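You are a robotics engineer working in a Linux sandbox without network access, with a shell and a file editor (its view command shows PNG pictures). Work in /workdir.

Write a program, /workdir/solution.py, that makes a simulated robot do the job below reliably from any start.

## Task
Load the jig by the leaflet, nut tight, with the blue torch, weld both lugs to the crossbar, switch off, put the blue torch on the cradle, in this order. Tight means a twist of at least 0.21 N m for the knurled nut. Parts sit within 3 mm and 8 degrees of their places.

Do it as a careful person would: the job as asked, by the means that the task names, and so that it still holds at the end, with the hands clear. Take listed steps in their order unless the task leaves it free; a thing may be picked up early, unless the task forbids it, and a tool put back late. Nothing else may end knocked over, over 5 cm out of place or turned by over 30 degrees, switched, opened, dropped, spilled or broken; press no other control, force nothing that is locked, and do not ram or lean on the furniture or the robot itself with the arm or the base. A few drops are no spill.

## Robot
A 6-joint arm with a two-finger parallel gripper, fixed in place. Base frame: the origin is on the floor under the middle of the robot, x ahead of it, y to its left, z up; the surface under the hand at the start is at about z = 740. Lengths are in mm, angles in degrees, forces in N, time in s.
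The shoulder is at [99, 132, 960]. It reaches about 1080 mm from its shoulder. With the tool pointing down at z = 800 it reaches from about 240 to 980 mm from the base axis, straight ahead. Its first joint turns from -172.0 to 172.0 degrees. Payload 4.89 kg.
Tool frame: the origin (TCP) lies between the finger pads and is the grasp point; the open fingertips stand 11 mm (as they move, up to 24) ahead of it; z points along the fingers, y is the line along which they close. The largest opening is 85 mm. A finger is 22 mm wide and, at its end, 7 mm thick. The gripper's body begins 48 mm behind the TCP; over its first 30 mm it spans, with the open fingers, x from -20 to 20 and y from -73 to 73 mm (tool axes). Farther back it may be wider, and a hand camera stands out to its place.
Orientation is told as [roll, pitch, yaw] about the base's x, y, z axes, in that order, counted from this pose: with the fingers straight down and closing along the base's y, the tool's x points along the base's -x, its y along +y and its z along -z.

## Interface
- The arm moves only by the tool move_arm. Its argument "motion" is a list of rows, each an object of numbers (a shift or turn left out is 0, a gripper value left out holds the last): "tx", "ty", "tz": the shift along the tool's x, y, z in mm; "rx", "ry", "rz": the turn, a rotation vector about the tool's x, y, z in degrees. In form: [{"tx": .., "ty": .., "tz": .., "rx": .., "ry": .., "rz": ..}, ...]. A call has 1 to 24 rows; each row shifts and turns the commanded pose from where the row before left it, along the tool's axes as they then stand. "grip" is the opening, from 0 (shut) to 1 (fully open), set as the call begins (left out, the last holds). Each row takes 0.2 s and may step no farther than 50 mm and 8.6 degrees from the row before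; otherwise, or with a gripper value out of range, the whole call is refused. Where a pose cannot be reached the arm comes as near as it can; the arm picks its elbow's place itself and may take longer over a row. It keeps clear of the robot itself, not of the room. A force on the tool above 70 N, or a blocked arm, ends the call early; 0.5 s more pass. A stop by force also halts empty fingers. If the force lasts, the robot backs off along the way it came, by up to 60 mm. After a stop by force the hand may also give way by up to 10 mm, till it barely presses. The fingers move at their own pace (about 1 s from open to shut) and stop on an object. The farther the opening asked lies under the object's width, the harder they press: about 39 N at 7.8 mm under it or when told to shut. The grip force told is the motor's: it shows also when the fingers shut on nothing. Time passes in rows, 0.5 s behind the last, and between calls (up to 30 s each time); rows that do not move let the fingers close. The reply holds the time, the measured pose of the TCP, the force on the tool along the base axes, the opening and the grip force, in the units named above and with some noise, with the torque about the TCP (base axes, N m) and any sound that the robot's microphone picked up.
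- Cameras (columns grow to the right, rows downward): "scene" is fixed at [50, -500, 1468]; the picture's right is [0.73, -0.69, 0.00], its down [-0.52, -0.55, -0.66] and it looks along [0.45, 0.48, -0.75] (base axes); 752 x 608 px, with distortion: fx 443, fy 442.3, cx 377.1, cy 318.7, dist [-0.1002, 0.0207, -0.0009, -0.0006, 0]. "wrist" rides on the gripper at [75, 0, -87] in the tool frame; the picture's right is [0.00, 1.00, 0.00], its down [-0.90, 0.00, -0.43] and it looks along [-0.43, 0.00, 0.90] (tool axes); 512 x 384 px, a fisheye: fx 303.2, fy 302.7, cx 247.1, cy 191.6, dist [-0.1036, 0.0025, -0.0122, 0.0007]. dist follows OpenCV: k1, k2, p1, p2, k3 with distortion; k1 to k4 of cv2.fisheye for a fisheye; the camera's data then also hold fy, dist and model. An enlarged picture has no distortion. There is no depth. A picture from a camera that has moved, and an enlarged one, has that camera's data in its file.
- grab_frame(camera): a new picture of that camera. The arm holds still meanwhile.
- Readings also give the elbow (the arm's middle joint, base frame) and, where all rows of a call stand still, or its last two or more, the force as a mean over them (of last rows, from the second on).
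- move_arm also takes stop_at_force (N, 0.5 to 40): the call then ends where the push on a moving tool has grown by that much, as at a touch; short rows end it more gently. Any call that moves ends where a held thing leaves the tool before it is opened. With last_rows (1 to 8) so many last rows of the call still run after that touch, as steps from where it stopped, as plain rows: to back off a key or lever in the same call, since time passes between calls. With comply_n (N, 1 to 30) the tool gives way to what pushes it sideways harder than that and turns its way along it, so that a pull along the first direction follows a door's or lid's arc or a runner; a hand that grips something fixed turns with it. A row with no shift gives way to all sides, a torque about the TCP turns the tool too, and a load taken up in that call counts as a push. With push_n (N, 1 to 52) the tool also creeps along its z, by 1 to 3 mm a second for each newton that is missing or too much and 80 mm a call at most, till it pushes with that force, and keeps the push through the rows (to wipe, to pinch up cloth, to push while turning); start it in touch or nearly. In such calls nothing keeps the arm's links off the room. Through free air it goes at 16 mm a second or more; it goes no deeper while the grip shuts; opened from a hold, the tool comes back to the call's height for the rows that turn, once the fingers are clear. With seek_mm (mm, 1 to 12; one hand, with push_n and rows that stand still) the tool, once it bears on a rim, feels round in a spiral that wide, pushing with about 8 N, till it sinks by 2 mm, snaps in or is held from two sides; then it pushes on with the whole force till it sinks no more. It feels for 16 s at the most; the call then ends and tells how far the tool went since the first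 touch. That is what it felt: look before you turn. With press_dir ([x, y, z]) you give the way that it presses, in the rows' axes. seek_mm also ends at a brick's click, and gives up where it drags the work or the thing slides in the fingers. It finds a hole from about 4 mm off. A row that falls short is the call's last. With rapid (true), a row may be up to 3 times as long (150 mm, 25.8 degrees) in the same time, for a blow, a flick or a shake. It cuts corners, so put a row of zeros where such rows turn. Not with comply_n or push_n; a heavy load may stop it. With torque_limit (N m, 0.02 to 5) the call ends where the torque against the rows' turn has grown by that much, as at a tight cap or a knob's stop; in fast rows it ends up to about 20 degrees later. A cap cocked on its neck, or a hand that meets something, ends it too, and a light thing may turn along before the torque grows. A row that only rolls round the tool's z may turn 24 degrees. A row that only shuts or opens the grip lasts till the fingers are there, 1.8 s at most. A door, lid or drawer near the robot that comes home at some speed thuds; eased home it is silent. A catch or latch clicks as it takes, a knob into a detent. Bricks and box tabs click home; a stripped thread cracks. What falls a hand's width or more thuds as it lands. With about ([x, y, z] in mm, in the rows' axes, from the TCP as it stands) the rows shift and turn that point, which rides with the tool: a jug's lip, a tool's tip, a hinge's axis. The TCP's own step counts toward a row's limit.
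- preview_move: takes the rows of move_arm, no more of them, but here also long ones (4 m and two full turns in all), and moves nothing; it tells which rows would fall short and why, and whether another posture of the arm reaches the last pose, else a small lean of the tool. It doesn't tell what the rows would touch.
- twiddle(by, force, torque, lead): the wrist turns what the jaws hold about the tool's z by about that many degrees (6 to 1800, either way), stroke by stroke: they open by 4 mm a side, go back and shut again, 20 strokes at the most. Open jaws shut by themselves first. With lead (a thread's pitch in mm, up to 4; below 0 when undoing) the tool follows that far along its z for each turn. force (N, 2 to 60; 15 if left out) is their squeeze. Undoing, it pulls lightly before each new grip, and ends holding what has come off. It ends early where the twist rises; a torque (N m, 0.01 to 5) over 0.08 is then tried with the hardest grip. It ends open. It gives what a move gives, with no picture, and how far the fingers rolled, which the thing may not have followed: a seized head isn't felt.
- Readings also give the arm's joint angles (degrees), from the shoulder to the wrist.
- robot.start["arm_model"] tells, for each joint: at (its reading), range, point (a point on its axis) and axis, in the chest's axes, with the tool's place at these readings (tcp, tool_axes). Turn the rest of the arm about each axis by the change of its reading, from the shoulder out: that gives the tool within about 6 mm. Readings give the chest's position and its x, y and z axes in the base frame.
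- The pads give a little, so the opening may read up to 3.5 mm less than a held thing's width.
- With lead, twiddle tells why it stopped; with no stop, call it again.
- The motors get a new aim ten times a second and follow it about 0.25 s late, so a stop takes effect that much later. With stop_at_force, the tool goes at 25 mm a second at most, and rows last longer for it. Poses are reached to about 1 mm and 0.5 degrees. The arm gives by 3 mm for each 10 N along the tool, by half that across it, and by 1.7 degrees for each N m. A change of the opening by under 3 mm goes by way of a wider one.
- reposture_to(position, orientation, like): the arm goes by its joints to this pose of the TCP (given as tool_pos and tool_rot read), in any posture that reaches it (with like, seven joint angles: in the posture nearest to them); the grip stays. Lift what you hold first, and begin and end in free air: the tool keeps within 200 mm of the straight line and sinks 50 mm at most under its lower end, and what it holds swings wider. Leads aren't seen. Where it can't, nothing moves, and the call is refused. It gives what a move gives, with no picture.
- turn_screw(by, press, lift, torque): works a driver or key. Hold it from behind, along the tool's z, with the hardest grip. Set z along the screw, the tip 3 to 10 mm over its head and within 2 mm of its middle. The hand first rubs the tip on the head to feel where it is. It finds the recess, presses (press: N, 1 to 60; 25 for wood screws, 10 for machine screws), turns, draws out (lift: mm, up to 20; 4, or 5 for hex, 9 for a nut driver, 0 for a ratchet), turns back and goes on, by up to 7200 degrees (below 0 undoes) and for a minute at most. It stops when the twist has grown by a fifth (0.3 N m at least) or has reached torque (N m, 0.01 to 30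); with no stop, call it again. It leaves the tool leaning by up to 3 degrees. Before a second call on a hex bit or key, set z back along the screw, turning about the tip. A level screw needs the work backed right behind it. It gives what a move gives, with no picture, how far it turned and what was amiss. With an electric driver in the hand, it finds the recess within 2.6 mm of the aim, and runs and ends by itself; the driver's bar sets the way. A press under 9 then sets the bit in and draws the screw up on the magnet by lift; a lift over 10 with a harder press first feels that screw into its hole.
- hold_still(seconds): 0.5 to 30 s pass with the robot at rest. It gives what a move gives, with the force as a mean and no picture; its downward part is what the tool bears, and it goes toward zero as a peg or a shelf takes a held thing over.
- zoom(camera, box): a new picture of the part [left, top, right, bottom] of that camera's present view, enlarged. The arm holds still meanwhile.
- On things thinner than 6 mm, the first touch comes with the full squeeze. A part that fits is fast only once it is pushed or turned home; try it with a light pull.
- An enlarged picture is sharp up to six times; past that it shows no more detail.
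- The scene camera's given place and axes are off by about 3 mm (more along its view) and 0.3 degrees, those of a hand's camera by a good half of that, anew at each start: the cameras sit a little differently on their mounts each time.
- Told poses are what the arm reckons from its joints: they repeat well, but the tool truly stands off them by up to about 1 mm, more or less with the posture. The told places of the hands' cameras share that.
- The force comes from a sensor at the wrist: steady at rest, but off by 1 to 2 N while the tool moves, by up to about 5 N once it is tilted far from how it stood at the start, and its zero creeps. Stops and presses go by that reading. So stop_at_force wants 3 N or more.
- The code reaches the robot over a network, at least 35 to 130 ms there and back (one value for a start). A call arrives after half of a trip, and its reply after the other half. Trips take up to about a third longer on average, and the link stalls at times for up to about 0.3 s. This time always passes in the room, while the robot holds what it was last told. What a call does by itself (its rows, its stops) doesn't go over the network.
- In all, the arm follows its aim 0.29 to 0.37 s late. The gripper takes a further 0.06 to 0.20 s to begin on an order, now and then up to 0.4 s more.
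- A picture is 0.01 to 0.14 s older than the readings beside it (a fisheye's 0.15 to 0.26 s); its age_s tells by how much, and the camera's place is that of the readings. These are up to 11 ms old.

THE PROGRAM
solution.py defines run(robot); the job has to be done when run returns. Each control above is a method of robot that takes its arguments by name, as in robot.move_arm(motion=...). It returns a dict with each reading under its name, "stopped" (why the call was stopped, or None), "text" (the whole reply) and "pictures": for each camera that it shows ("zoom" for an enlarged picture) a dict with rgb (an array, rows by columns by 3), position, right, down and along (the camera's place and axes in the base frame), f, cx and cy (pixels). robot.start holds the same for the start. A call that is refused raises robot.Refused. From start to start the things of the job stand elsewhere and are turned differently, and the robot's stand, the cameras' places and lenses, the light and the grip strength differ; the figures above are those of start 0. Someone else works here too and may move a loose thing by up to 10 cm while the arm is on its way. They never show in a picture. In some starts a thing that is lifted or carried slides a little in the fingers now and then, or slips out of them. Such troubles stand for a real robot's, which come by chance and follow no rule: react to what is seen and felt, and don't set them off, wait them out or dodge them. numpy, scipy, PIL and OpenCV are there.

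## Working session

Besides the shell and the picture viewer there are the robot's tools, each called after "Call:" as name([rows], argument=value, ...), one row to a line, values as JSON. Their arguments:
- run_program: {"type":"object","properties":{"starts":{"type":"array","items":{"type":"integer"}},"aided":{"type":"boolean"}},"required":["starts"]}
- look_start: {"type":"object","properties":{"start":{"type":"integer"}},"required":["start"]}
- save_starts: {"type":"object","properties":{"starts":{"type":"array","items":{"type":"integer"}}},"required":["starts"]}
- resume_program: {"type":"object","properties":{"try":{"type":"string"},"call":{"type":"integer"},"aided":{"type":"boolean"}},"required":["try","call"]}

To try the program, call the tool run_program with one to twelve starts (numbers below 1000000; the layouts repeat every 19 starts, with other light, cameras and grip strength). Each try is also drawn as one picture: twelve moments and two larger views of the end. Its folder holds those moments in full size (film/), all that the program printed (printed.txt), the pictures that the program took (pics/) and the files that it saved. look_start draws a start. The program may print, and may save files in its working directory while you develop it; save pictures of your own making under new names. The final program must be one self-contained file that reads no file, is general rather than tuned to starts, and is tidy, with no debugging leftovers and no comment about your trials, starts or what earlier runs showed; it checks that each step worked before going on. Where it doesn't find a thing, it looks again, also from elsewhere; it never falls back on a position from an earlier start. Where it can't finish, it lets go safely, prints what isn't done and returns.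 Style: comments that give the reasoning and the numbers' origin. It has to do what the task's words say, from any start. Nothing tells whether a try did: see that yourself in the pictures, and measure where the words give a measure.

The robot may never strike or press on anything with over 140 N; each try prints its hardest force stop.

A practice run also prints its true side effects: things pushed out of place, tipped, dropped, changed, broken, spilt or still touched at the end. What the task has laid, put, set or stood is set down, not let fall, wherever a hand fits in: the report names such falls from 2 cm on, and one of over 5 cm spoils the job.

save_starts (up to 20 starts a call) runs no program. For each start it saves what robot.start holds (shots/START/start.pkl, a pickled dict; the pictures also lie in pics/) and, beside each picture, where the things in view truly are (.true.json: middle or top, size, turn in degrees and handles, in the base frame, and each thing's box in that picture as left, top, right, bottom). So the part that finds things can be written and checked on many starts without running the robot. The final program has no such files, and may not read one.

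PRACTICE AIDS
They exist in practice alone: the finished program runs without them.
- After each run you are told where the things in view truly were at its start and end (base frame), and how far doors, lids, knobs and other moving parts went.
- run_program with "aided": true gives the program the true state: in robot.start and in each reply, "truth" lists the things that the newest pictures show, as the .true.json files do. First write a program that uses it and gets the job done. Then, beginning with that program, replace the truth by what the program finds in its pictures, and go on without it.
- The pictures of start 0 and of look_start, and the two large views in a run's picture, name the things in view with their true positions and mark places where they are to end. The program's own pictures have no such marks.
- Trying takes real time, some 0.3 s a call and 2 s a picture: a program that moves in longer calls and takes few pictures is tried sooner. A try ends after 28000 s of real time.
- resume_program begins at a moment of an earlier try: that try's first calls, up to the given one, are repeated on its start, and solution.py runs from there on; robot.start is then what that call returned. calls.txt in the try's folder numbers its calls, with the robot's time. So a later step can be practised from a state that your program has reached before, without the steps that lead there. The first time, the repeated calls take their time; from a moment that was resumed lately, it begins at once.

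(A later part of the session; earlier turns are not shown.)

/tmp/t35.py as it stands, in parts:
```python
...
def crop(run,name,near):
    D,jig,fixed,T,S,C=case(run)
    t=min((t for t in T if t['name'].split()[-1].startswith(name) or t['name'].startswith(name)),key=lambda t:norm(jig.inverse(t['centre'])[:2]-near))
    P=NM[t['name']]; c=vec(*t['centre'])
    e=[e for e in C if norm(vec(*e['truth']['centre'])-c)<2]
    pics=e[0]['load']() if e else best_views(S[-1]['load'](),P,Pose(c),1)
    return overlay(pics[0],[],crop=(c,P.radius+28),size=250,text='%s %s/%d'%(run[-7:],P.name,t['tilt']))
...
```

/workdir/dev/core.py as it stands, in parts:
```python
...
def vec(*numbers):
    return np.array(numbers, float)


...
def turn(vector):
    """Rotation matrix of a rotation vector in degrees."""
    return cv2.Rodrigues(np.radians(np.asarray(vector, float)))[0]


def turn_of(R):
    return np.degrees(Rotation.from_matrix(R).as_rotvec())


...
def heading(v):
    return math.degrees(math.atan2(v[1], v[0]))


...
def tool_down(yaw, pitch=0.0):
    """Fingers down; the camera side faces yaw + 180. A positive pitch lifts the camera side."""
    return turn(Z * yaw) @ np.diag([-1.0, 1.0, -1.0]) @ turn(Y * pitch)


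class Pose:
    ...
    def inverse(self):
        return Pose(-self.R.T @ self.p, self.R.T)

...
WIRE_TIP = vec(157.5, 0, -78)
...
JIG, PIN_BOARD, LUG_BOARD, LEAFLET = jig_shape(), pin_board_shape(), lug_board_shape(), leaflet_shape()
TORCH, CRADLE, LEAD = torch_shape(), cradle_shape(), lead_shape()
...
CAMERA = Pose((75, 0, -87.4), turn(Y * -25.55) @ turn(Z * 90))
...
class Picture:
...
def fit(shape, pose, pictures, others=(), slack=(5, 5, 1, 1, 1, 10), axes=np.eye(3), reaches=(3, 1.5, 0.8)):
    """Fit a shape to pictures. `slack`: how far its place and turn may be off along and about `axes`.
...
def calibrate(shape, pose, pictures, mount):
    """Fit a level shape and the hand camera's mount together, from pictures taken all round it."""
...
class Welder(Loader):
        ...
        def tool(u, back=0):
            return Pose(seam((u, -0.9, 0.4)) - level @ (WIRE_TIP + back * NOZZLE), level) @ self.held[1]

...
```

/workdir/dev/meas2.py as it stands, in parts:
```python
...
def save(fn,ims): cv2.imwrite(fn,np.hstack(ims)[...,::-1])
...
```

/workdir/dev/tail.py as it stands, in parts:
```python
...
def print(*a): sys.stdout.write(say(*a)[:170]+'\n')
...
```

View /tmp/c.png

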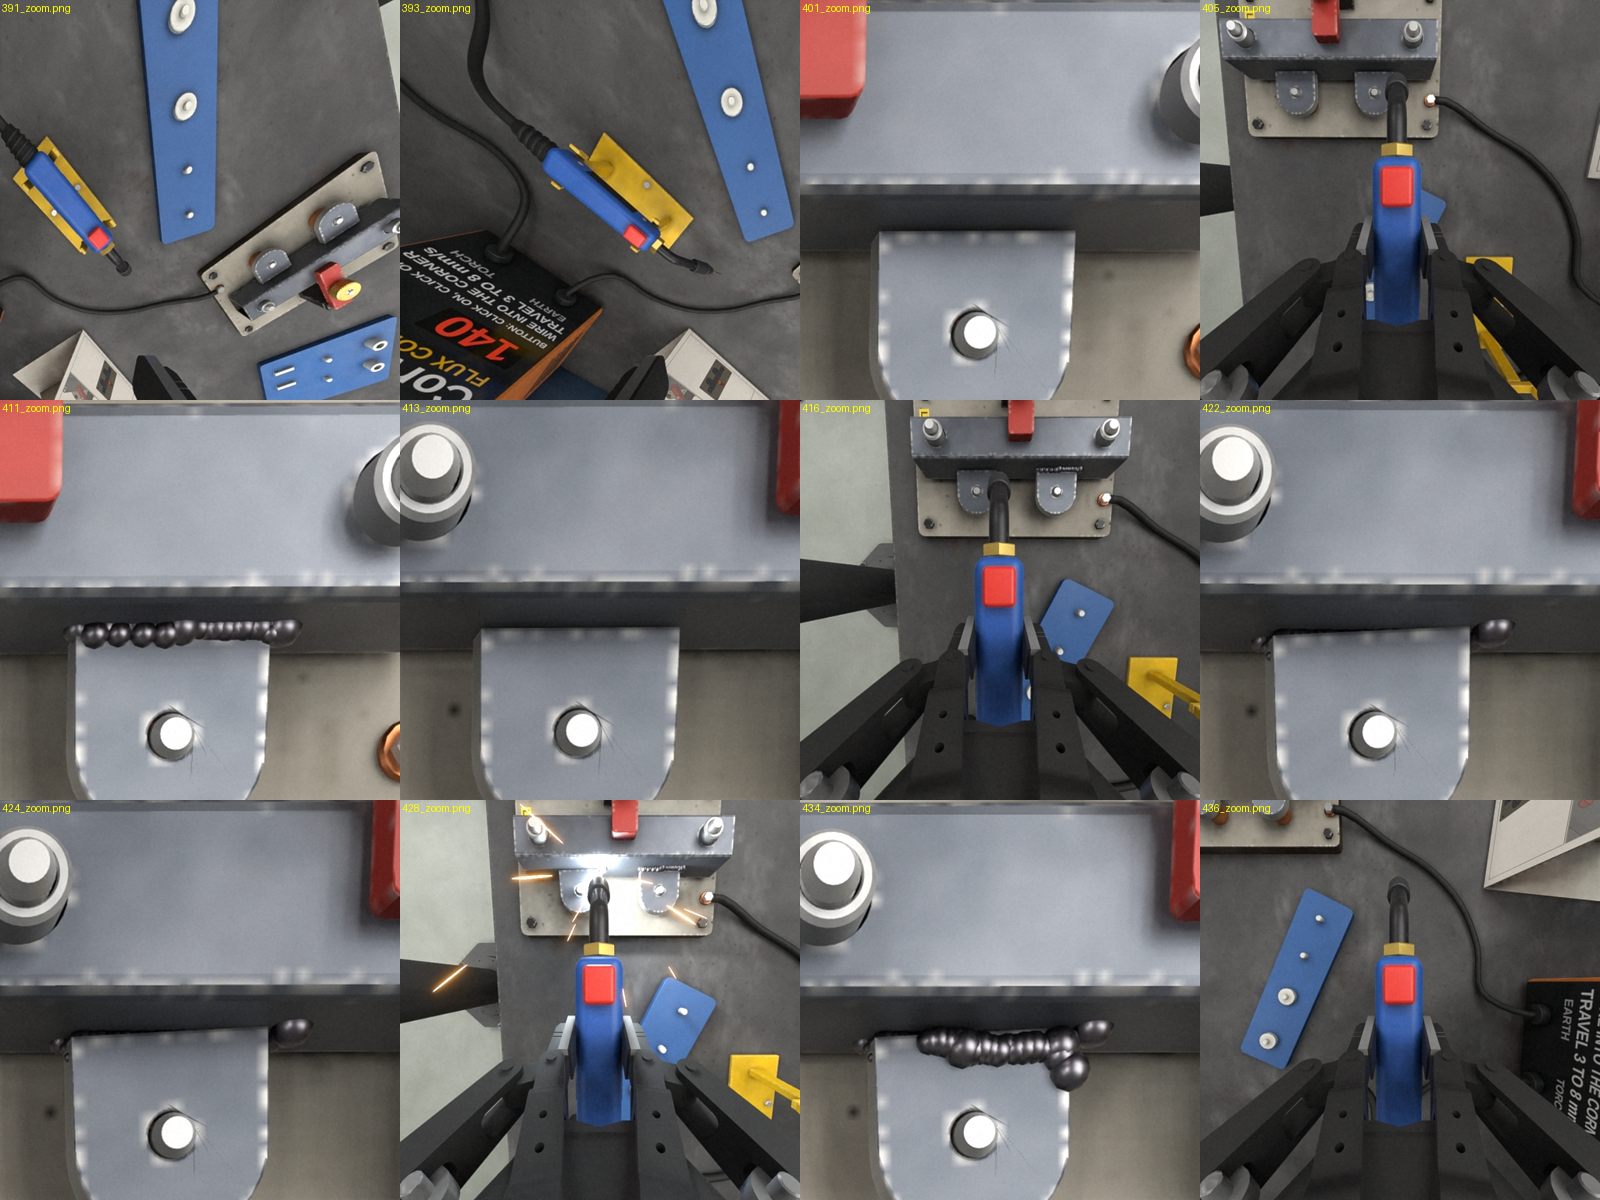

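```bash
cd /workdir && ls dev dev/src_v* | head -120 | tr '\n' ' '; echo; ls runs | tail -70 | tr '\n' ' '; echo; f=$(ls runs/03[1-4]_*/log.txt | head -3); for g in $f; do echo $g; grep -A32 "== try_weld" $g | tail -38 | cut -c1-170; done
```

```text
dev: build.py cal.pkl cal.py collect.py core.py data.py dbg.py drop.py drop2.py drops.py ed.py ev_close.py ev_close.sh ev_novel.py ev_plan.py ev_show.py ev_survey.py jigs.pkl lay.py lib0.py lib1.py m3.py meas.py meas2.py mont.py resume.py solution_025.py solution_033.py solution_034.py src src_v017 src_v019 src_v021 src_v024 src_v028 src_v032 src_v034 stats.py tail.py viz.py x_drag.py  dev/src_v017: 1_geometry.py 2_shapes.py 3_vision.py 4_search.py 5_arm.py 6_plan.py 7_job.py  dev/src_v019: 1_geometry.py 2_shapes.py 3_vision.py 4_search.py 5_arm.py 6_plan.py 7_job.py  dev/src_v021: 1_geometry.py 2_shapes.py 3_vision.py 4_search.py 5_arm.py 6_plan.py 7_job.py  dev/src_v024: 1_geometry.py 2_shapes.py 3_vision.py 4_search.py 5_arm.py 6_plan.py 7_job.py  dev/src_v028: 1_geometry.py 2_shapes.py 3_vision.py 4_search.py 5_arm.py 6_plan.py 7_job.py  dev/src_v032: 1_geometry.py 2_shapes.py 3_vision.py 4_search.py 5_arm.py 6_plan.py 7_job.py  dev/src_v034: 1_geometry.py 2_shapes.py 3_vision.py 4_search.py 5_arm.py 6_plan.py 7_job.py 
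026_start116 026_start117 026_start118 026_start119 026_start120 026_start121 026_start122 026_start131 027_start118 028_start38 028_start43 028_start55 028_start61 028_start66 028_start67 028_start69 028_start73 029_start67 030_start67 031_start60 031_start66 031_start75 032_start56 032_start64 032_start66 032_start67 032_start70 032_start73 033_start123 033_start124 033_start125 033_start126 033_start127 033_start128 033_start129 033_start130 033_start132 033_start133 036_start1002 036_start1006 036_start1019 036_start1024 036_start1029 036_start1034 036_start125 036_start128 037_start134 037_start135 037_start137 037_start138 037_start139 037_start140 037_start142 037_start143 037_start146 037_start148 037_start149 037_start152 038_start153 038_start154 038_start155 038_start156 038_start157 038_start158 038_start159 038_start160 038_start161 038_start162 038_start163 038_start164 
runs/031_start60/log.txt
  #665 t1435 move 24  J[21.8 -184.4 135.5] rot[-0.1  20.0 -135.3] F[-0.6 0.7 -3.1] T[-0.06, -0.14, 0.0] op30.1 g26  
  #666 t1438 move 4 {'stop_at_force': 15} J[21.7 -184.3 171.6] rot[-0.1  20.1 -135.3] F[-1.1 0.5 -3.3] T[-0.01, -0.19, -0.03] op30.1 g26  
  #667 t1439 move 4  J[-37.9 -152.1 194.3] rot[ 0.3  20.0 -135.1] F[-0.6 -0.3 -2.8] T[0.04, -0.12, 0.05] op30.1 g26  
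  #668 zoom z218
--
[668 t1439] == try_weld 
  #669 t1441 move 5  J[-128.5 -151.5 194.8] rot[ 0.0  20.1 -134.6] F[-0.1 0.3 -3.5] T[-0.02, -0.1, 0.07] op30.1 g26  
  #670 zoom z219
  #671 t1443 move 5  J[-20.0 -184.2 172.6] rot[-0.1  19.6 -135.5] F[-1.0 0.8 -2.9] T[-0.08, -0.18, -0.01] op30.1 g26  
  #672 t1446 move 6 {'stop_at_force': 6} J[-20.2 -184.0 135.5] rot[ 0.1  20.1 -135.4] F[-0.3 0.8 -2.6] T[-0.08, -0.06, 0.03] op30.1 g26  
  #673 zoom z220
[673 t1446] hand torch [-1.4 -0.0 4.9] [-0.1 1.5 0.1] 0.77
  #674 t1450 move 4 {'stop_at_force': 15} J[-19.6 -184.3 173.4] rot[ 0.2  20.1 -135.4] F[-0.6 0.7 -3.4] T[-0.04, -0.13, -0.02] op30.1 g26  
  #675 t1453 move 10  J[209.4 -320.1 177.6] rot[ 0.7  18.2 -135.0] F[-0.5 1.0 -3.1] T[-0.06, -0.12, -0.03] op30.1 g26  
  #676 zoom z221
[676 t1453] hand torch [0.1 -0.0 -0.4] [-0.1 0.1 0.0] 0.85
  #677 t1457 move 13 {'stop_at_force': 6} J[210.2 -320.2 116.0] rot[ 0.7  18.2 -134.9] F[-0.6 0.4 -2.3] T[-0.03, -0.12, 0.02] op30.1 g26  
  #678 t1458 move 1  J[210.3 -320.2 115.7] rot[ 0.7  18.3 -134.4] F[-0.7 0.5 -2.2] T[-0.06, -0.13, 0.01] op30.1 g25  
  #679 t1462 move 19 {'stop_at_force': 8} J[210.7 -321.5  93.0] rot[ 0.6  18.7 -134.9] F[-0.2 0.6 -1.0] T[-0.15, -0.01, 0.03] op30.1 g26 stopped in row 19: the force on t
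  #680 t1464 move 1 {'grip': 0.64} J[210.7 -321.3  93.0] rot[ 0.3  18.3 -135.0] F[-1.0 0.5 1.2] T[-0.08, -0.11, -0.01] op54.2 g0  
  #681 t1466 move 9 {'stop_at_force': 15} J[210.7 -321.4 132.3] rot[ 0.4  18.3 -135.0] F[-0.7 0.3 0.8] T[-0.05, -0.09, -0.01] op54.2 g0  
[681 t1466] Once more: the torch slid in the fingers
  #682 t1469 move 8 {'grip': 1.0} J[109.0 -237.8 312.7] rot[ 0.2  -5.0 -120.1] F[-0.1 0.4 0.2] T[-0.01, -0.05, 0.02] op85.2 g0  
  #683 zoom z222
  #684 t1471 move 7 {'grip': 1.0} J[301.9 -186.2 311.5] rot[-0.1  -5.0 -119.7] F[-0.9 0.9 0.5] T[-0.09, -0.14, 0.04] op85.2 g0  
  #685 zoom z223
[685 t1471] torch [210.6 -331.4  78.5] [-0.1 0.2 0.2]
  #686 t1474 move 7 {'grip': 0.64} J[210.7 -321.6 129.7] rot[ 0.2  19.7 -134.8] F[-0.8 0.8 1.1] T[-0.11, -0.06, -0.01] op54.2 g0  
  #687 t1475 move 1  J[211.1 -321.5 128.6] rot[-0.3  19.9 -134.9] F[-0.4 0.3 1.3] T[-0.06, -0.03, 0.03] op54.2 g0  
  #688 t1477 move 9 {'stop_at_force': 6} J[210.7 -321.4  87.4] rot[-0.4  19.9 -135.0] F[-0.9 0.1 1.3] T[-0.03, -0.08, 0.02] op54.2 g0  
  #689 t1479 move 1 {'grip': 0.0} J[210.6 -321.3  87.9] rot[-0.3  19.9 -134.9] F[0.0 0.3 1.3] T[-0.04, -0.1, 0.0] op30.1 g26  
  #690 t1481 move 7 {'stop_at_force': 18} J[210.1 -320.9 118.3] rot[-0.4  20.0 -135.0] F[-0.9 0.9 -2.7] T[-0.08, -0.17, -0.05] op30.1 g25  
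  #691 t1484 move 6 {'stop_at_force': 15} J[209.7 -321.2 171.3] rot[-0.3  20.0 -135.0] F[-0.5 0.9 -2.9] T[-0.05, -0.12, -0.04] op30.1 g26  
  #692 t1488 move 12  J[-127.2 -150.5 195.2] rot[ 0.1  20.2 -135.0] F[-0.9 0.2 -3.3] T[-0.01, -0.24, 0.04] op30.1 g26  
  #693 zoom z224
[693 t1488] bead [0.02 0.   0.   0.   0.   0.   0.   0.  ]
  #694 t1489 move 5  J[-19.9 -184.7 171.0] rot[-0.1  19.8 -135.2] F[-0.9 0.9 -2.2] T[-0.14, -0.14, 0.0] op30.1 g26  
  #695 t1492 move 6 {'stop_at_force': 6} J[-20.2 -184.4 135.8] rot[-0.1  19.8 -135.1] F[-0.4 0.6 -1.7] T[-0.13, -0.09, 0.05] op30.1 g26  
runs/031_start66/log.txt
  #658 t1306 move 24  J[22.1 -184.4 134.6] rot[ 0.1  -9.5 -135.3] F[1.7 -2.0 -2.9] T[0.27, 0.18, -0.03] op30.0 g31  
  #659 t1309 move 4 {'stop_at_force': 15} J[21.8 -184.3 169.8] rot[ 0.1  -9.4 -135.3] F[-0.1 -1.6 -4.3] T[0.28, -0.08, -0.01] op30.0 g31  
  #660 t1311 move 6  J[-38.0 -151.5 195.3] rot[-0.1  19.4 -135.0] F[-1.2 -1.9 -3.5] T[0.18, -0.18, 0.05] op30.0 g31  
  #661 zoom z214
--
[661 t1311] == try_weld 
  #662 t1312 move 5  J[-128.2 -151.6 194.7] rot[ 0.2  20.1 -134.8] F[-1.6 -1.9 -3.6] T[0.16, -0.27, 0.06] op30.0 g31  
  #663 zoom z215
  #664 t1314 move 6  J[-19.0 -184.7 171.4] rot[-0.1  -9.8 -135.3] F[0.2 -1.0 -3.4] T[0.23, -0.06, -0.03] op30.0 g31  
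  #665 t1317 move 6 {'stop_at_force': 6} J[-20.2 -184.9 135.8] rot[ 0.2 -10.1 -135.4] F[0.6 -1.3 -3.3] T[0.27, -0.02, -0.01] op30.0 g31  
  #666 zoom z216
[666 t1317] hand torch [-0.0 -0.1 0.0] [0.0 -0.0 -0.0] 0.87
  #667 t1318 move 3  J[-19.5 -174.3 123.3] rot[ 0.2 -10.1 -134.8] F[0.4 -1.3 -2.9] T[0.25, -0.04, 0.0] op30.0 g31  
  #668 t1324 move 24  J[-43.2 -168.8 116.9] rot[-0.2 -10.3 -135.2] F[1.1 -1.7 -2.5] T[0.28, 0.04, -0.01] op30.0 g31  
  #669 t1330 move 24  J[-68.0 -184.5 134.5] rot[-0.1  -9.5 -135.2] F[1.0 -0.4 -3.9] T[0.12, 0.07, -0.02] op30.0 g31  
  #670 t1332 move 4 {'stop_at_force': 15} J[-68.0 -183.9 170.5] rot[-0.1  -9.5 -135.2] F[1.0 -1.1 -3.8] T[0.22, 0.06, -0.01] op30.0 g31  
  #671 t1334 move 6  J[-128.0 -151.5 195.4] rot[ 0.4  19.6 -134.7] F[-1.6 -2.1 -3.6] T[0.12, -0.31, 0.1] op30.0 g31  
  #672 zoom z217
[672 t1334] bead [0.39 0.41 0.39 0.45 0.41 0.38 0.35 0.38]
[672 t1334] == try_switch_off 
  #673 t1337 move 12  J[209.3 -294.7 170.0] rot[-0.3  -9.9 -135.5] F[1.3 -1.2 -3.6] T[0.28, 0.08, -0.06] op30.0 g31  
  #674 zoom z218
[674 t1337] hand torch [0.0 0.0 -0.2] [-0.0 -0.0 -0.0] 0.89
  #675 t1340 move 13 {'stop_at_force': 6} J[210.5 -319.8 110.1] rot[ 0.0 -10.2 -135.1] F[1.5 -0.9 -3.3] T[0.2, 0.1, -0.03] op30.0 g31  
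  #676 t1341 move 1  J[211.0 -320.9 109.8] rot[ 0.0 -10.1 -135.6] F[0.7 -0.6 -3.5] T[0.16, 0.01, 0.0] op30.0 g31  
  #677 t1346 move 18 {'stop_at_force': 8} J[210.3 -319.4  88.7] rot[ 0.1  -9.9 -135.1] F[0.9 -1.9 -1.5] T[0.27, 0.04, -0.04] op30.0 g30 stopped in row 18: the force on th
  #678 t1347 move 1 {'grip': 0.64} J[210.3 -319.4  88.7] rot[ 0.1  -9.9 -135.1] F[0.6 -1.4 0.1] T[0.22, 0.04, -0.02] op54.5 g0  
  #679 t1350 move 9 {'stop_at_force': 15} J[210.2 -319.7 129.4] rot[ 0.1  -9.9 -135.1] F[0.8 -1.3 0.5] T[0.22, 0.09, -0.04] op54.5 g0  
  #680 t1352 move 10 {'grip': 1.0} J[80.7 -239.3 298.5] rot[-0.1 -20.0 -90.2] F[0.7 -1.7 0.5] T[0.28, 0.05, -0.04] op85.2 g0  
  #681 zoom z219
  #682 t1355 move 7 {'grip': 1.0} J[219.7 -99.2 299.6] rot[-0.2 -20.0 -89.7] F[1.2 -1.0 -0.1] T[0.16, 0.13, -0.06] op85.2 g0  
  #683 zoom z220
[683 t1355] torch [210.7 -329.2  78.5] [0.1 0.2 0.0]
  #684 t1357 move 6 {'grip': 0.0} J[213.2 -283.7 154.3] rot[ 0.4  -9.7 -104.9] F[0.4 -1.7 -0.2] T[0.27, 0.05, -0.02] op0.0 g24  
  #685 t1359 move 4 {'stop_at_force': 6} J[213.2 -283.6 137.7] rot[-0.1 -10.3 -104.8] F[0.0 -1.0 0.9] T[0.19, -0.04, 0.0] op0.0 g25  
  #686 t1363 move 18 {'stop_at_force': 10} J[212.1 -283.2 124.4] rot[ 0.0 -10.0 -105.2] F[0.4 -1.0 7.7] T[0.27, 0.07, -0.01] op0.0 g21  ['heard: click']
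  #687 t1365 move 4  J[212.3 -283.1 151.1] rot[-0.1 -10.0 -104.6] F[0.1 -1.4 -0.2] T[0.21, -0.03, -0.01] op0.0 g25  
[687 t1365] == try_put_away 
runs/031_start75/log.txt
  #662 t1353 move 24  J[21.2 -183.6 135.9] rot[ 0.2  20.4 -134.9] F[0.2 0.9 -3.9] T[-0.1, -0.05, 0.01] op30.1 g41  
  #663 t1355 move 4 {'stop_at_force': 15} J[22.0 -183.6 171.9] rot[ 0.3  20.4 -134.9] F[-0.3 -0.1 -4.2] T[0.03, -0.12, 0.01] op30.1 g42  
  #664 t1356 move 4  J[-39.1 -151.9 194.7] rot[-0.2  19.7 -135.0] F[0.1 -0.3 -3.5] T[0.01, -0.06, 0.08] op30.1 g42  
  #665 zoom z216
--
[665 t1356] == try_weld 
  #666 t1358 move 5  J[-128.1 -151.2 194.4] rot[ 0.1  19.9 -134.8] F[-0.1 -0.4 -3.5] T[0.02, -0.11, 0.08] op30.1 g42  
  #667 zoom z217
  #668 t1360 move 5  J[-20.4 -183.8 172.8] rot[ 0.3  19.8 -135.1] F[0.0 0.8 -3.0] T[-0.12, -0.05, 0.01] op30.1 g42  
  #669 t1363 move 6 {'stop_at_force': 6} J[-20.6 -183.5 136.6] rot[ 0.3  19.8 -134.6] F[-0.1 0.5 -2.4] T[-0.1, -0.04, 0.04] op30.1 g42  
  #670 zoom z218
[670 t1363] hand torch [-0.1 0.1 -0.3] [0.1 0.3 -0.1] 0.86
  #671 t1364 move 3  J[-20.1 -173.4 123.7] rot[ 0.3  19.9 -135.0] F[0.3 -0.1 -2.8] T[-0.01, 0.0, 0.06] op30.1 g42  
  #672 t1370 move 24  J[-44.7 -168.2 117.0] rot[ 0.3  19.9 -135.0] F[0.8 0.1 -3.3] T[-0.01, 0.05, 0.06] op30.1 g42  
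  #673 t1376 move 24  J[-68.2 -183.1 135.1] rot[ 0.3  19.9 -134.5] F[0.3 0.8 -3.6] T[-0.09, -0.02, 0.01] op30.1 g42  
  #674 t1378 move 4 {'stop_at_force': 15} J[-69.1 -182.5 172.0] rot[ 0.3  19.5 -134.4] F[0.4 0.1 -3.9] T[-0.01, -0.01, 0.04] op30.1 g42  
  #675 t1380 move 4  J[-127.4 -151.3 195.4] rot[-0.1  19.9 -134.9] F[0.3 -0.5 -3.9] T[0.05, -0.08, 0.09] op30.1 g42  
  #676 zoom z219
[676 t1380] bead [0.3  0.31 0.27 0.33 0.49 0.34 0.38 0.36]
[676 t1380] == try_switch_off 
  #677 t1383 move 12  J[207.7 -321.9 172.5] rot[ 0.8  19.9 -135.1] F[0.2 0.6 -3.2] T[-0.06, -0.04, -0.02] op30.1 g42  
  #678 zoom z220
[678 t1383] hand torch [-0.0 0.0 -0.1] [0.0 0.1 -0.0] 0.91
  #679 t1386 move 13 {'stop_at_force': 6} J[209.8 -320.3 112.6] rot[ 0.4  19.6 -134.7] F[0.5 0.1 -2.7] T[-0.03, 0.02, 0.03] op30.1 g42  
  #680 t1387 move 1  J[209.5 -319.3 112.3] rot[ 0.8  19.3 -134.6] F[0.2 0.1 -2.9] T[-0.02, -0.03, 0.02] op30.1 g41  
  #681 t1392 move 19 {'stop_at_force': 8} J[209.8 -320.1  90.0] rot[ 1.1  20.0 -134.5] F[0.0 0.5 -1.6] T[-0.03, -0.11, 0.01] op30.1 g42 stopped in row 19: the force on th
  #682 t1393 move 1 {'grip': 0.64} J[209.8 -320.1  90.0] rot[ 1.1  20.0 -134.5] F[0.3 0.1 0.9] T[-0.07, 0.06, 0.04] op54.4 g0  
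  #683 t1396 move 9 {'stop_at_force': 15} J[209.5 -320.3 129.7] rot[ 1.1  20.0 -134.5] F[0.0 0.3 0.6] T[-0.09, 0.0, 0.0] op54.4 g0  
  #684 t1399 move 11 {'grip': 1.0} J[127.4 -286.4 314.9] rot[-0.2 -4.9 -89.8] F[0.2 -0.3 -0.4] T[0.0, 0.03, 0.03] op85.1 g0  
  #685 zoom z221
  #686 t1401 move 7 {'grip': 1.0} J[268.6 -147.4 312.8] rot[0.0 -5.3 -89.9] F[-0.3 0.1 0.4] T[-0.03, -0.04, 0.04] op85.1 g0  
  #687 zoom z222
[687 t1401] torch [210.3 -330.7  79.3] [-0.0 0.1 0.2]
  #688 t1403 move 6 {'grip': 0.0} J[209.3 -281.9 155.0] rot[-0.1  0.1 -105.1] F[0.2 -0.2 0.8] T[0.01, 0.05, 0.04] op0.0 g34  
  #689 t1405 move 4 {'stop_at_force': 6} J[210.0 -282.7 136.9] rot[-0.2  0.0 -105.0] F[-0.3 -0.2 0.0] T[0.02, -0.02, 0.04] op0.0 g34  
  #690 t1409 move 17 {'stop_at_force': 10} J[209.9 -282.5 123.7] rot[ 0.3  0.0 -104.6] F[-0.3 0.8 6.2] T[0.05, 0.02, 0.05] op0.0 g32  ['heard: click']
  #691 t1411 move 4  J[210.4 -283.0 150.9] rot[ 0.2  0.1 -104.6] F[-0.1 -0.2 0.4] T[0.01, 0.01, 0.02] op0.0 g34  
[691 t1411] == try_put_away 
```

```bash
cd /workdir && cat dev/src/3_vision.py; cat runs/038_start159/pics/428_zoom.json
```

```text
# ---------------------------------------------------------------- seeing

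# The hand camera on its mount, in the tool's frame (columns: right, down, along).
CAMERA = Pose((75, 0, -87.4), turn(Y * -25.55) @ turn(Z * 90))
CLEAR_EDGE = 0.04  # relative step of brightness per pixel that stands well above the grain


def pixels(lens, q):
    """Where points given in a camera's frame fall in its picture."""
    x = q[:, :2] / np.maximum(q[:, 2:], 1.0)
    r = np.linalg.norm(x, axis=1, keepdims=True) + 1e-9
    if lens.get("model") == "fisheye":
        a = np.arctan(r)
        x = x / r * a * np.polyval(np.r_[lens["dist"][::-1], 1], a * a)
    elif "dist" in lens:
        x = x * np.polyval(np.r_[lens["dist"][1::-1], 1], np.minimum(r * r, 3))
    return x * (lens["f"], lens.get("fy", lens["f"])) + (lens["cx"], lens["cy"])


def sample(image, uv):
    uv = uv.astype(np.float32)
    return cv2.remap(image, uv[..., 0], uv[..., 1], cv2.INTER_LINEAR)


def structure(rgb, blur):
    """Structure tensor of the colours, relative to the brightness round about: alike in bright and dim light."""
    image = cv2.GaussianBlur(rgb.astype(np.float32), (0, 0), blur)
    level = cv2.GaussianBlur(image, (0, 0), 4) + 20
    gx, gy = (cv2.Sobel(image, cv2.CV_32F, i, 1 - i, scale=0.125) / level for i in (1, 0))
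    return np.dstack([(gx * gx).mean(2), (gx * gy).mean(2), (gy * gy).mean(2)])


def edge_strength(tensor, nx, ny):
    """How much more the picture changes along the normal (nx, ny) than across it."""
    xx, xy, yy = tensor[..., 0], tensor[..., 1], tensor[..., 2]
    along = np.maximum(xx * nx * nx + 2 * xy * nx * ny + yy * ny * ny, 0)
    return np.maximum(np.sqrt(along) - 1.5 * np.sqrt(np.maximum(xx + yy - along, 0)), 0)


def white_balance(rgb):
    """Gains that take a camera's colour cast out, from a wide picture: most of the table and the room is grey."""
    colours = rgb[(rgb.min(2) > 15) & (rgb.max(2) < 240)].astype(float)
    cast = np.median(colours / colours.mean(1, keepdims=True), 0)
    return cast.max() / cast  # none is under 1, so a glare stays white


class Picture:
    def __init__(self, data, tool_position=None, opening=85.0, mount=CAMERA, gains=None):
        """With tool_position it is the hand camera's; then its place follows from the tool's and the mount."""
        gains = white_balance(data["rgb"]) if gains is None else gains
        self.rgb = np.minimum(data["rgb"] * gains + 0.5, 255).astype(np.uint8)
        self.lens, self.opening = data, opening
        axes = Rotation.from_matrix(np.c_[data["right"], data["down"], data["along"]]).as_matrix()
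        self.camera = Pose(data["position"], axes)
        self.tensor = structure(data["rgb"], 1.0)
        self.dim = np.percentile(self.rgb.max(2), 30) / 255  # about the brightness of the dark table
        self.tool = None
        if tool_position is not None:
            self.tool = Pose(tool_position, axes @ CAMERA.R.T)
            self.camera = self.tool @ mount

    def project(self, points):
        return pixels(self.lens, self.camera.inverse(np.atleast_2d(points)))

    def pixel(self, point):
        """The size of a pixel there, in mm."""
        return norm(point - self.camera.p) / self.lens["f"]

    def shows(self, points, margin=4):
        uv = self.project(points)
        return ((uv > margin) & (uv < vec(*self.rgb.shape[1::-1]) - margin)).all(1)

    def plan(self, corner, size, step):
        """The xy plane of the pose `corner` as seen from above, and which of it is in view."""
        # The mapping is smooth, so every eighth point is enough.
        x, y = np.meshgrid(*(step * (np.arange(0, n, 8) + 3.5) for n in size))
        uv = self.project(corner(np.c_[x.ravel(), y.ravel(), np.zeros(x.size)])).reshape(*x.shape, 2)
        uv = cv2.resize(uv.astype(np.float32), None, fx=8, fy=8)[:size[1], :size[0]]
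        return sample(self.rgb, uv), ((uv > 4) & (uv < np.float32(self.rgb.shape[1::-1]) - 4)).all(2)


class Sighting:
    """The edges of a shape that one picture should show, about where the shape is thought to be."""

    def __init__(self, picture, shape, pose, others):
        self.picture = picture
        eye = picture.camera.p
        points, tangents = shape.edges(pose.inverse(eye))
        keep = picture.shows(pose(points))
        if keep.any():
            keep[keep] = ~Solids([(shape, pose)]).hide(pose(points[keep]), eye)
        self.own = max(1, keep.sum())
        if keep.any():
            hand = [(make(picture.opening), picture.tool) for make in (finger_shape, palm_shape)]
            keep[keep] = ~Solids(list(others) + hand).hide(pose(points[keep]), eye)
        self.points, self.tangents = points[keep], tangents[keep]

    def profiles(self, pose, reach):
        """Edge strength within `reach` mm across each edge; also the offsets in mm, and the planes' normals."""
        picture, points, tangents = self.picture, pose(self.points), self.tangents @ pose.R.T
        rays = points - picture.camera.p
        normals = unit(np.cross(tangents, rays))
        uv = picture.project(points)
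        along = unit(picture.project(points + 0.1 * tangents) - uv)
        across = np.c_[-along[:, 1], along[:, 0]]
        per_mm = ((picture.project(points + 0.1 * normals) - uv) * across).sum(1) * 10
        width = max(reach * np.median(np.abs(per_mm)), 1.0)
        steps = np.linspace(-width, width, 2 * math.ceil(2 * width) + 1)
        tensor = sample(picture.tensor, uv[:, None] + across[:, None] * steps[:, None])
        return edge_strength(tensor, across[:, :1], across[:, 1:]), steps / per_mm[:, None], normals

    def match(self, pose, reach, nearest=False):
        """For each edge point: how far along its normal the likeliest edge lies, and how much that counts."""
        strength, offsets, normals = self.profiles(pose, 1.3 * reach)
        before, at, after = strength[:, :-2], strength[:, 1:-1], strength[:, 2:]
        t = np.linspace(-1, 1, strength.shape[1])[1:-1]
        worth = np.sqrt(np.minimum(at, CLEAR_EDGE) if nearest else at) * (1 - 0.7 * t * t)
        worth *= (at >= before) & (at > after)
        i, k = np.arange(len(worth)), worth.argmax(1)
        a, b, c = before[i, k], at[i, k], after[i, k]
        between = np.clip(0.5 * (a - c) / np.minimum(a - 2 * b + c, -1e-6), -0.5, 0.5)
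        offset = offsets[i, k + 1] + between * (offsets[:, 1] - offsets[:, 0])
        return offset, np.minimum(b / CLEAR_EDGE, 1) ** 2 * (worth[i, k] > 0), normals

    def score(self, pose):
        """The share of the edges that the picture bears out, 0 to 1."""
        tolerance = max(0.5, 0.8 * self.picture.pixel(pose.p))
        offset, weight, _ = self.match(pose, 2 * tolerance, nearest=True)
        return float((np.sqrt(weight) * np.clip(2 - np.abs(offset) / tolerance, 0, 1)).mean())


def sightings(shape, pose, pictures, others):
    seen = [Sighting(picture, shape, pose, others) for picture in pictures]
    return [s for s in seen if len(s.points) >= max(12, 0.3 * s.own)]


def equations(seen, pose, reach):
    """Weighted linear equations for a small shift and turn (radians, about its origin) of a shape."""
    for s in seen:
        offset, weight, normals = s.match(pose, reach)
        points = pose(s.points)
        pixel = s.picture.pixel(pose.p)
        # The errors within a picture go together, so a whole picture counts like one fine measurement.
        weight = np.sqrt(weight / (1 + (offset / max(reach / 2, pixel)) ** 2) / len(offset)) / (0.03 + 0.15 * pixel)
        yield s, points, normals * weight[:, None], offset * weight


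def fit(shape, pose, pictures, others=(), slack=(5, 5, 1, 1, 1, 10), axes=np.eye(3), reaches=(3, 1.5, 0.8)):
    """Fit a shape to pictures. `slack`: how far its place and turn may be off along and about `axes`.

    Returns the pose and the share of its edges that the pictures bear out.
    """
    prior = np.kron(np.eye(2), axes.T) / np.r_[slack[:3], np.radians(slack[3:])][:, None]
    start = pose
    for reach in reaches:
        seen = sightings(shape, pose, pictures, others)
        if not seen:
            return pose, 0.0
        for _ in range(3):
            A = [prior]
            b = [prior @ np.r_[start.p - pose.p, np.radians(turn_of(start.R @ pose.R.T))]]
            for _, points, normals, offset in equations(seen, pose, reach):
                A.append(np.c_[normals, np.cross(points - pose.p, normals)])
                b.append(offset)
            step = np.linalg.lstsq(np.vstack(A), np.concatenate(b), rcond=None)[0]
            pose = Pose(pose.p + step[:3], turn(np.degrees(step[3:])) @ pose.R)
    return pose, float(np.average([s.score(pose) for s in seen], weights=[len(s.points) for s in seen]))


def calibrate(shape, pose, pictures, mount):
    """Fit a level shape and the hand camera's mount together, from pictures taken all round it."""
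    # The mount is told to within about 2 mm and 0.2 degrees.
    prior = np.diag(np.r_[0, 0, 0, 1e4, 1e4, 0, [1 / 3] * 3, [1 / math.radians(0.4)] * 3])
    for reach in (6, 4, 2, 1.2, 0.8):
        seen = sightings(shape, pose, pictures, ())
        for _ in range(3):
            A = [prior]
            b = [prior @ np.r_[[0] * 6, CAMERA.p - mount.p, np.radians(turn_of(CAMERA.R @ mount.R.T))]]
            for s, points, normals, offset in equations(seen, pose, reach):
                R, eye = s.picture.tool.R, s.picture.camera.p
                A.append(np.c_[normals, np.cross(points - pose.p, normals),
                               -normals @ R, -np.cross(points - eye, normals) @ R])
                b.append(offset)
            step = np.linalg.lstsq(np.vstack(A), np.concatenate(b), rcond=None)[0]
            pose = Pose(pose.p + step[:3], turn(np.degrees(step[3:6])) @ pose.R)
            mount = Pose(mount.p + step[6:9], turn(np.degrees(step[9:])) @ mount.R)
            for picture in pictures:
                picture.camera = picture.tool @ mount
    return pose, mount, min((s.score(pose) for s in seen), default=0.0)
{"position": [351.3, 389.8, 1000.2], "right": [0.7067, 0.7074, 0.0063], "down": [0.7026, -0.703, 0.1098], "along": [0.0821, -0.0732, -0.994], "f": 227.6, "cx": 253.2, "cy": 257.5, "age_s": 0.238}
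```

```bash
cd /workdir && cat > /tmp/an159.py <<'E'
import sys,glob,json; sys.path.insert(0,'/workdir/dev')
from core import *
from PIL import Image,ImageDraw
np.set_printoptions(precision=2,suppress=True)
run=sys.argv[1]; jp=vec(*map(float,sys.argv[2].split(',')))
def load(g,mount=CAMERA,op=85):
    d=json.load(open(g[:-3]+'json')); d['rgb']=np.array(Image.open(g).convert('RGB'))
    axes=Rotation.from_matrix(np.c_[d['right'],d['down'],d['along']]).as_matrix()
    return Picture(d,np.array(d['position'])-axes@CAMERA.R.T@CAMERA.p,op,mount)
fs=sorted(glob.glob('/workdir/runs/%s/pics/*_zoom.png'%run),key=lambda g:int(g.split('/')[-1].split('_')[0]))
jig,mount,sc=calibrate(JIG,Pose((*jp[:2],756),turn(Z*jp[2])),[load(g) for g in fs[:4]],CAMERA)
print(jig.p,heading(jig.R[:,0]),mount.p-CAMERA.p,sc)
for g in fs[-22:]:
    p=load(g,mount,30)
    out=None
    for pitch in (20,15,10,5,0,-5,-10):
        grip=Pose((10,0,10),tool_down(180,pitch))
        pose,s=fit(TORCH,p.tool@grip.inverse,[p],[],(3,3,3,2,2,2))
        if not out or s>out[1]: out=pose,s,pitch
    pose,s,pitch=out
    if s>0.5: print(g.split('/')[-1],'tool',jig.inverse(p.tool.p),'pitch',pitch,'grip',(pose.inverse@p.tool).p,'tip',jig.inverse(pose(WIRE_TIP)),'rot',turn_of(jig.R.T@pose.R@turn(Z*-90)),'%.2f'%s)
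    else: print(g.split('/')[-1],'tool',jig.inverse(p.tool.p))
E
python3 /tmp/an159.py 038_start159 269.5,509.5,-45; ls runs/038_start159/film; python3 - <<'E'
from PIL import Image
d='/workdir/runs/038_start159/pics/'
W=Image.new('RGB',(1600,1300))
W.paste(Image.open(d+'416_zoom.png').crop((30,0,330,240)).resize((800,640),Image.LANCZOS),(0,0))
W.paste(Image.open(d+'428_zoom.png').crop((130,0,430,240)).resize((800,640),Image.LANCZOS),(800,0))
W.paste(Image.open(d+'422_zoom.png').crop((40,220,440,420)).resize((800,400),Image.LANCZOS),(0,650))
W.paste(Image.open(d+'434_zoom.png').crop((40,220,440,420)).resize((800,400),Image.LANCZOS),(800,650))
W.crop((0,0,1600,1050)).save('/tmp/c.png')
E
```

```text
[272.43 511.62 767.98] -44.46722411028645 [-2.6  -0.18  1.58] 0.1330502787228422
381_zoom.png tool [-122.54  -13.53  185.25]
383_zoom.png tool [138.08 161.71 301.73]
385_zoom.png tool [329.77 209.95 301.18]
391_zoom.png tool [312.83 259.36 302.32]
393_zoom.png tool [171.96 120.94 301.92]
401_zoom.png tool [148.8  -43.84 183.56]
405_zoom.png tool [183.71  64.13 125.4 ] pitch 20 grip [10.58  0.11 11.06] tip [36.18 64.61 37.37] rot [ 0.28  0.35 89.83] 0.86
411_zoom.png tool [150.62 -44.77 183.28]
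413_zoom.png tool [ 149.26 -133.62  184.69]
416_zoom.png tool [182.93 -26.07 124.8 ] pitch 20 grip [10.62  0.14 11.07] tip [ 35.6  -25.75  36.47] rot [-0.03  0.48 89.73] 0.86
422_zoom.png tool [ 149.66 -134.04  183.58]
424_zoom.png tool [ 149.53 -134.11  184.28]
428_zoom.png tool [183.62 -31.39 124.98] pitch 20 grip [10.3   0.18 12.94] tip [ 38.49 -29.3   30.8 ] rot [-0.77 -1.23 89.43] 0.86
434_zoom.png tool [ 149.45 -134.51  184.1 ]
436_zoom.png tool [320.35 202.15 163.61] pitch 20 grip [10.05  0.14 12.73] tip [174.8  203.51  69.87] rot [-0.93 -0.92 89.52] 0.91
443_zoom.png tool [238.79 101.56 302.02]
445_zoom.png tool [187.76 294.24 301.62]
452_zoom.png tool [236.95 103.53 301.32]
454_zoom.png tool [186.19 295.51 301.19]
462_zoom.png tool [321.12 202.89 161.41] pitch 20 grip [11.47  0.01  8.44] tip [175.32 204.63  74.58] rot [-0.04 -0.2  89.38] 0.88
469_zoom.png tool [238.47 102.88 302.79]
471_zoom.png tool [188.2  293.91 301.27]
00_0s.png
01_29s.png
02_95s.png
03_121s.png
04_152s.png
05_197s.png
06_277s.png
07_346s.png
08_429s.png
09_537s.png
10_814s.png
11_943s.png
```

View /tmp/c.png

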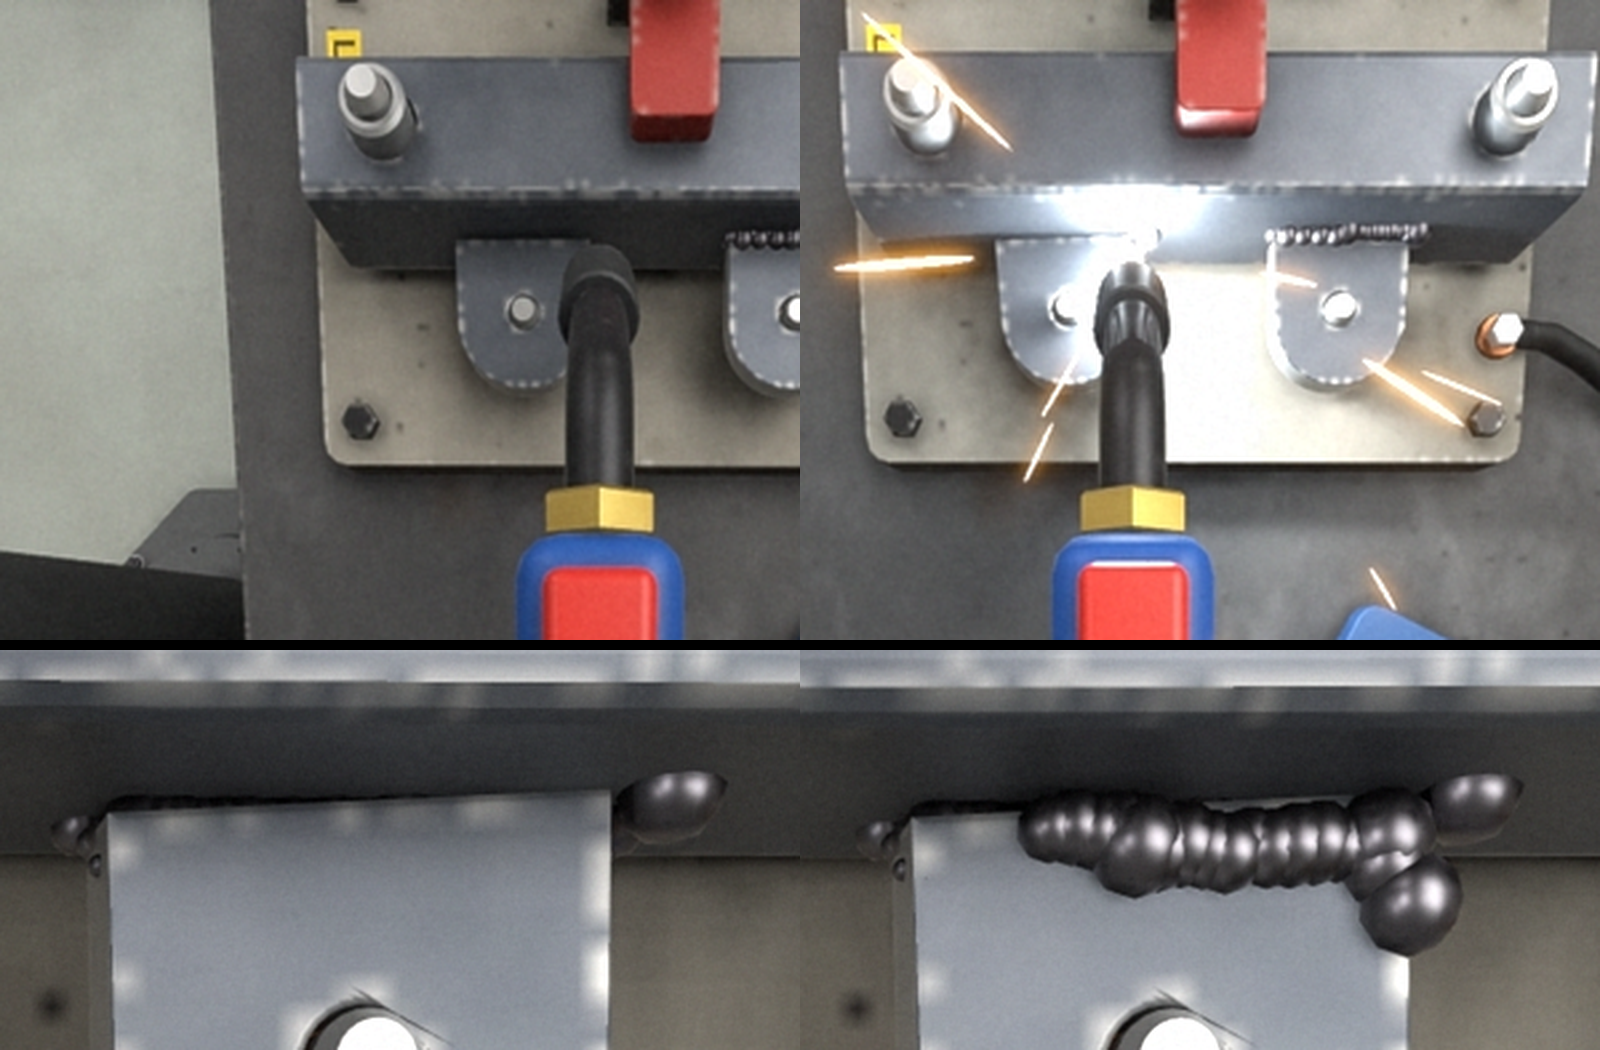

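```bash
cd /workdir && python3 /tmp/an159.py 038_start159 269.5,509.5,45 | grep -E "pitch|^\["; python3 /tmp/an159.py 038_start160 600,120,-90 | grep -E "pitch|^\["; grep -h -E "hand torch" runs/02[4-9]_*/log.txt runs/03*/log.txt | awk '{$1="";$2="";print}' | python3 -c "
import sys,re,numpy as np
L=[list(map(float,re.findall(r'-?\d+\.\d+',l))) for l in sys.stdin]
L=np.array(L); print(len(L)); print(np.percentile(np.abs(L),[50,90,97],axis=0).round(2)); print(L[(np.abs(L[:,:3]).max(1)>1)|(np.abs(L[:,3:6]).max(1)>0.8)])
"; grep -l "doesn't sink" runs/*/printed.txt; grep -l "torch slid" runs/*/printed.txt
```

```text
[268.04 508.65 756.64] 45.22286143399119 [-2.35 -0.69  1.96] 0.9910122430656082
405_zoom.png tool [  70.31 -184.39  136.74] pitch 20 grip [10.29 -0.12 11.23] tip [ 69.33 -36.64  48.42] rot [ 0.35 -0.01  0.34] 0.87
416_zoom.png tool [ -19.89 -184.09  136.14] pitch 20 grip [10.33 -0.1  11.23] tip [-21.04 -36.56  47.52] rot [0.23 0.27 0.25] 0.86
428_zoom.png tool [ -25.2  -184.82  136.32] pitch 20 grip [ 9.68 -0.05 12.96] tip [-24.55 -39.46  41.47] rot [-1.52 -0.36 -0.05] 0.86
436_zoom.png tool [ 209.07 -320.27  174.96] pitch 20 grip [ 9.75 -0.11 12.89] tip [ 208.97 -174.5    80.93] rot [-1.23 -0.04  0.02] 0.91
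462_zoom.png tool [ 209.82 -321.04  172.76] pitch 20 grip [11.18 -0.23  8.62] tip [ 210.09 -175.02   85.64] rot [-0.19 -0.16 -0.1 ] 0.89
[603.89 124.35 755.65] -90.60510466989102 [ 0.05 -0.41 -0.52] 0.07777112719007749
370_zoom.png tool [188.29  68.5  136.44] pitch 20 grip [ 9.78 -0.09  4.73] tip [39.76 67.19 55.19] rot [ 0.39  0.51 90.43] 0.84
381_zoom.png tool [188.81 -22.15 136.22] pitch 15 grip [10.12 -0.06  8.69] tip [ 38.24 -25.62  55.26] rot [ 1.34  2.12 91.02] 0.85
390_zoom.png tool [324.1  208.88 172.4 ] pitch 20 grip [10.23 -0.03  7.65] tip [174.72 208.25  90.49] rot [ 0.82  1.45 90.  ] 0.86
397_zoom.png tool [322.55 210.56 172.58] pitch 20 grip [10.24 -0.03  7.56] tip [174.05 209.47  89.2 ] rot [ 0.52  0.81 90.31] 0.88
404_zoom.png tool [322.57 210.15 172.91] pitch 15 grip [10.2  -0.03  8.36] tip [173.48 207.79  89.72] rot [ 1.02  0.91 90.94] 0.88
430_zoom.png tool [322.06 210.46 172.78] pitch 20 grip [10.74 -0.23  5.7 ] tip [174.98 209.14  89.65] rot [ 0.06  0.29 90.34] 0.87
115
[[0.1  0.1  0.2  0.1  0.2  0.1  0.85]
 [1.02 0.2  1.88 0.2  0.6  0.2  0.89]
 [1.67 0.3  5.36 0.3  3.16 0.26 0.9 ]]
[[-1.3   0.1   5.3  -0.2   2.9   0.2   0.77]
 [-1.8  -0.1   4.   -0.    5.   -0.1   0.77]
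 [-0.8   0.1   2.7  -0.1   3.1   0.2   0.81]
 [-0.7  -0.    2.6   0.    2.1   0.    0.79]
 [-1.8   0.1  -0.2   0.2   0.4  -0.2   0.87]
 [-1.3  -0.1  -0.5  -0.2   0.2   0.1   0.83]
 [-1.5  -0.1   3.7  -0.1   3.3   0.1   0.79]
 [ 1.1   0.2   0.6   0.4  -0.1  -0.    0.88]
 [-1.3   0.1  -0.3   0.2   0.1  -0.    0.86]
 [-1.5  -0.3   9.8  -0.1   5.    0.1   0.79]
 [ 0.6  -0.3   7.2  -0.1   1.8   0.1   0.82]
 [ 0.3  -0.1   5.4  -0.2  -0.4   0.3   0.81]
 [-1.3  -0.    3.7  -0.1   1.8   0.1   0.79]
 [-1.4  -0.    4.9  -0.1   1.5   0.1   0.77]
 [-2.    0.2   3.2   0.5   2.4  -0.4   0.8 ]
 [-1.9   0.1   5.9   0.2   3.2  -0.1   0.76]]
runs/017_start112/printed.txt
runs/038_start160/printed.txt
runs/026_start115/printed.txt
runs/026_start119/printed.txt
runs/028_start55/printed.txt
runs/028_start69/printed.txt
runs/031_start60/printed.txt
runs/032_start56/printed.txt
runs/032_start64/printed.txt
runs/033_start124/printed.txt
```

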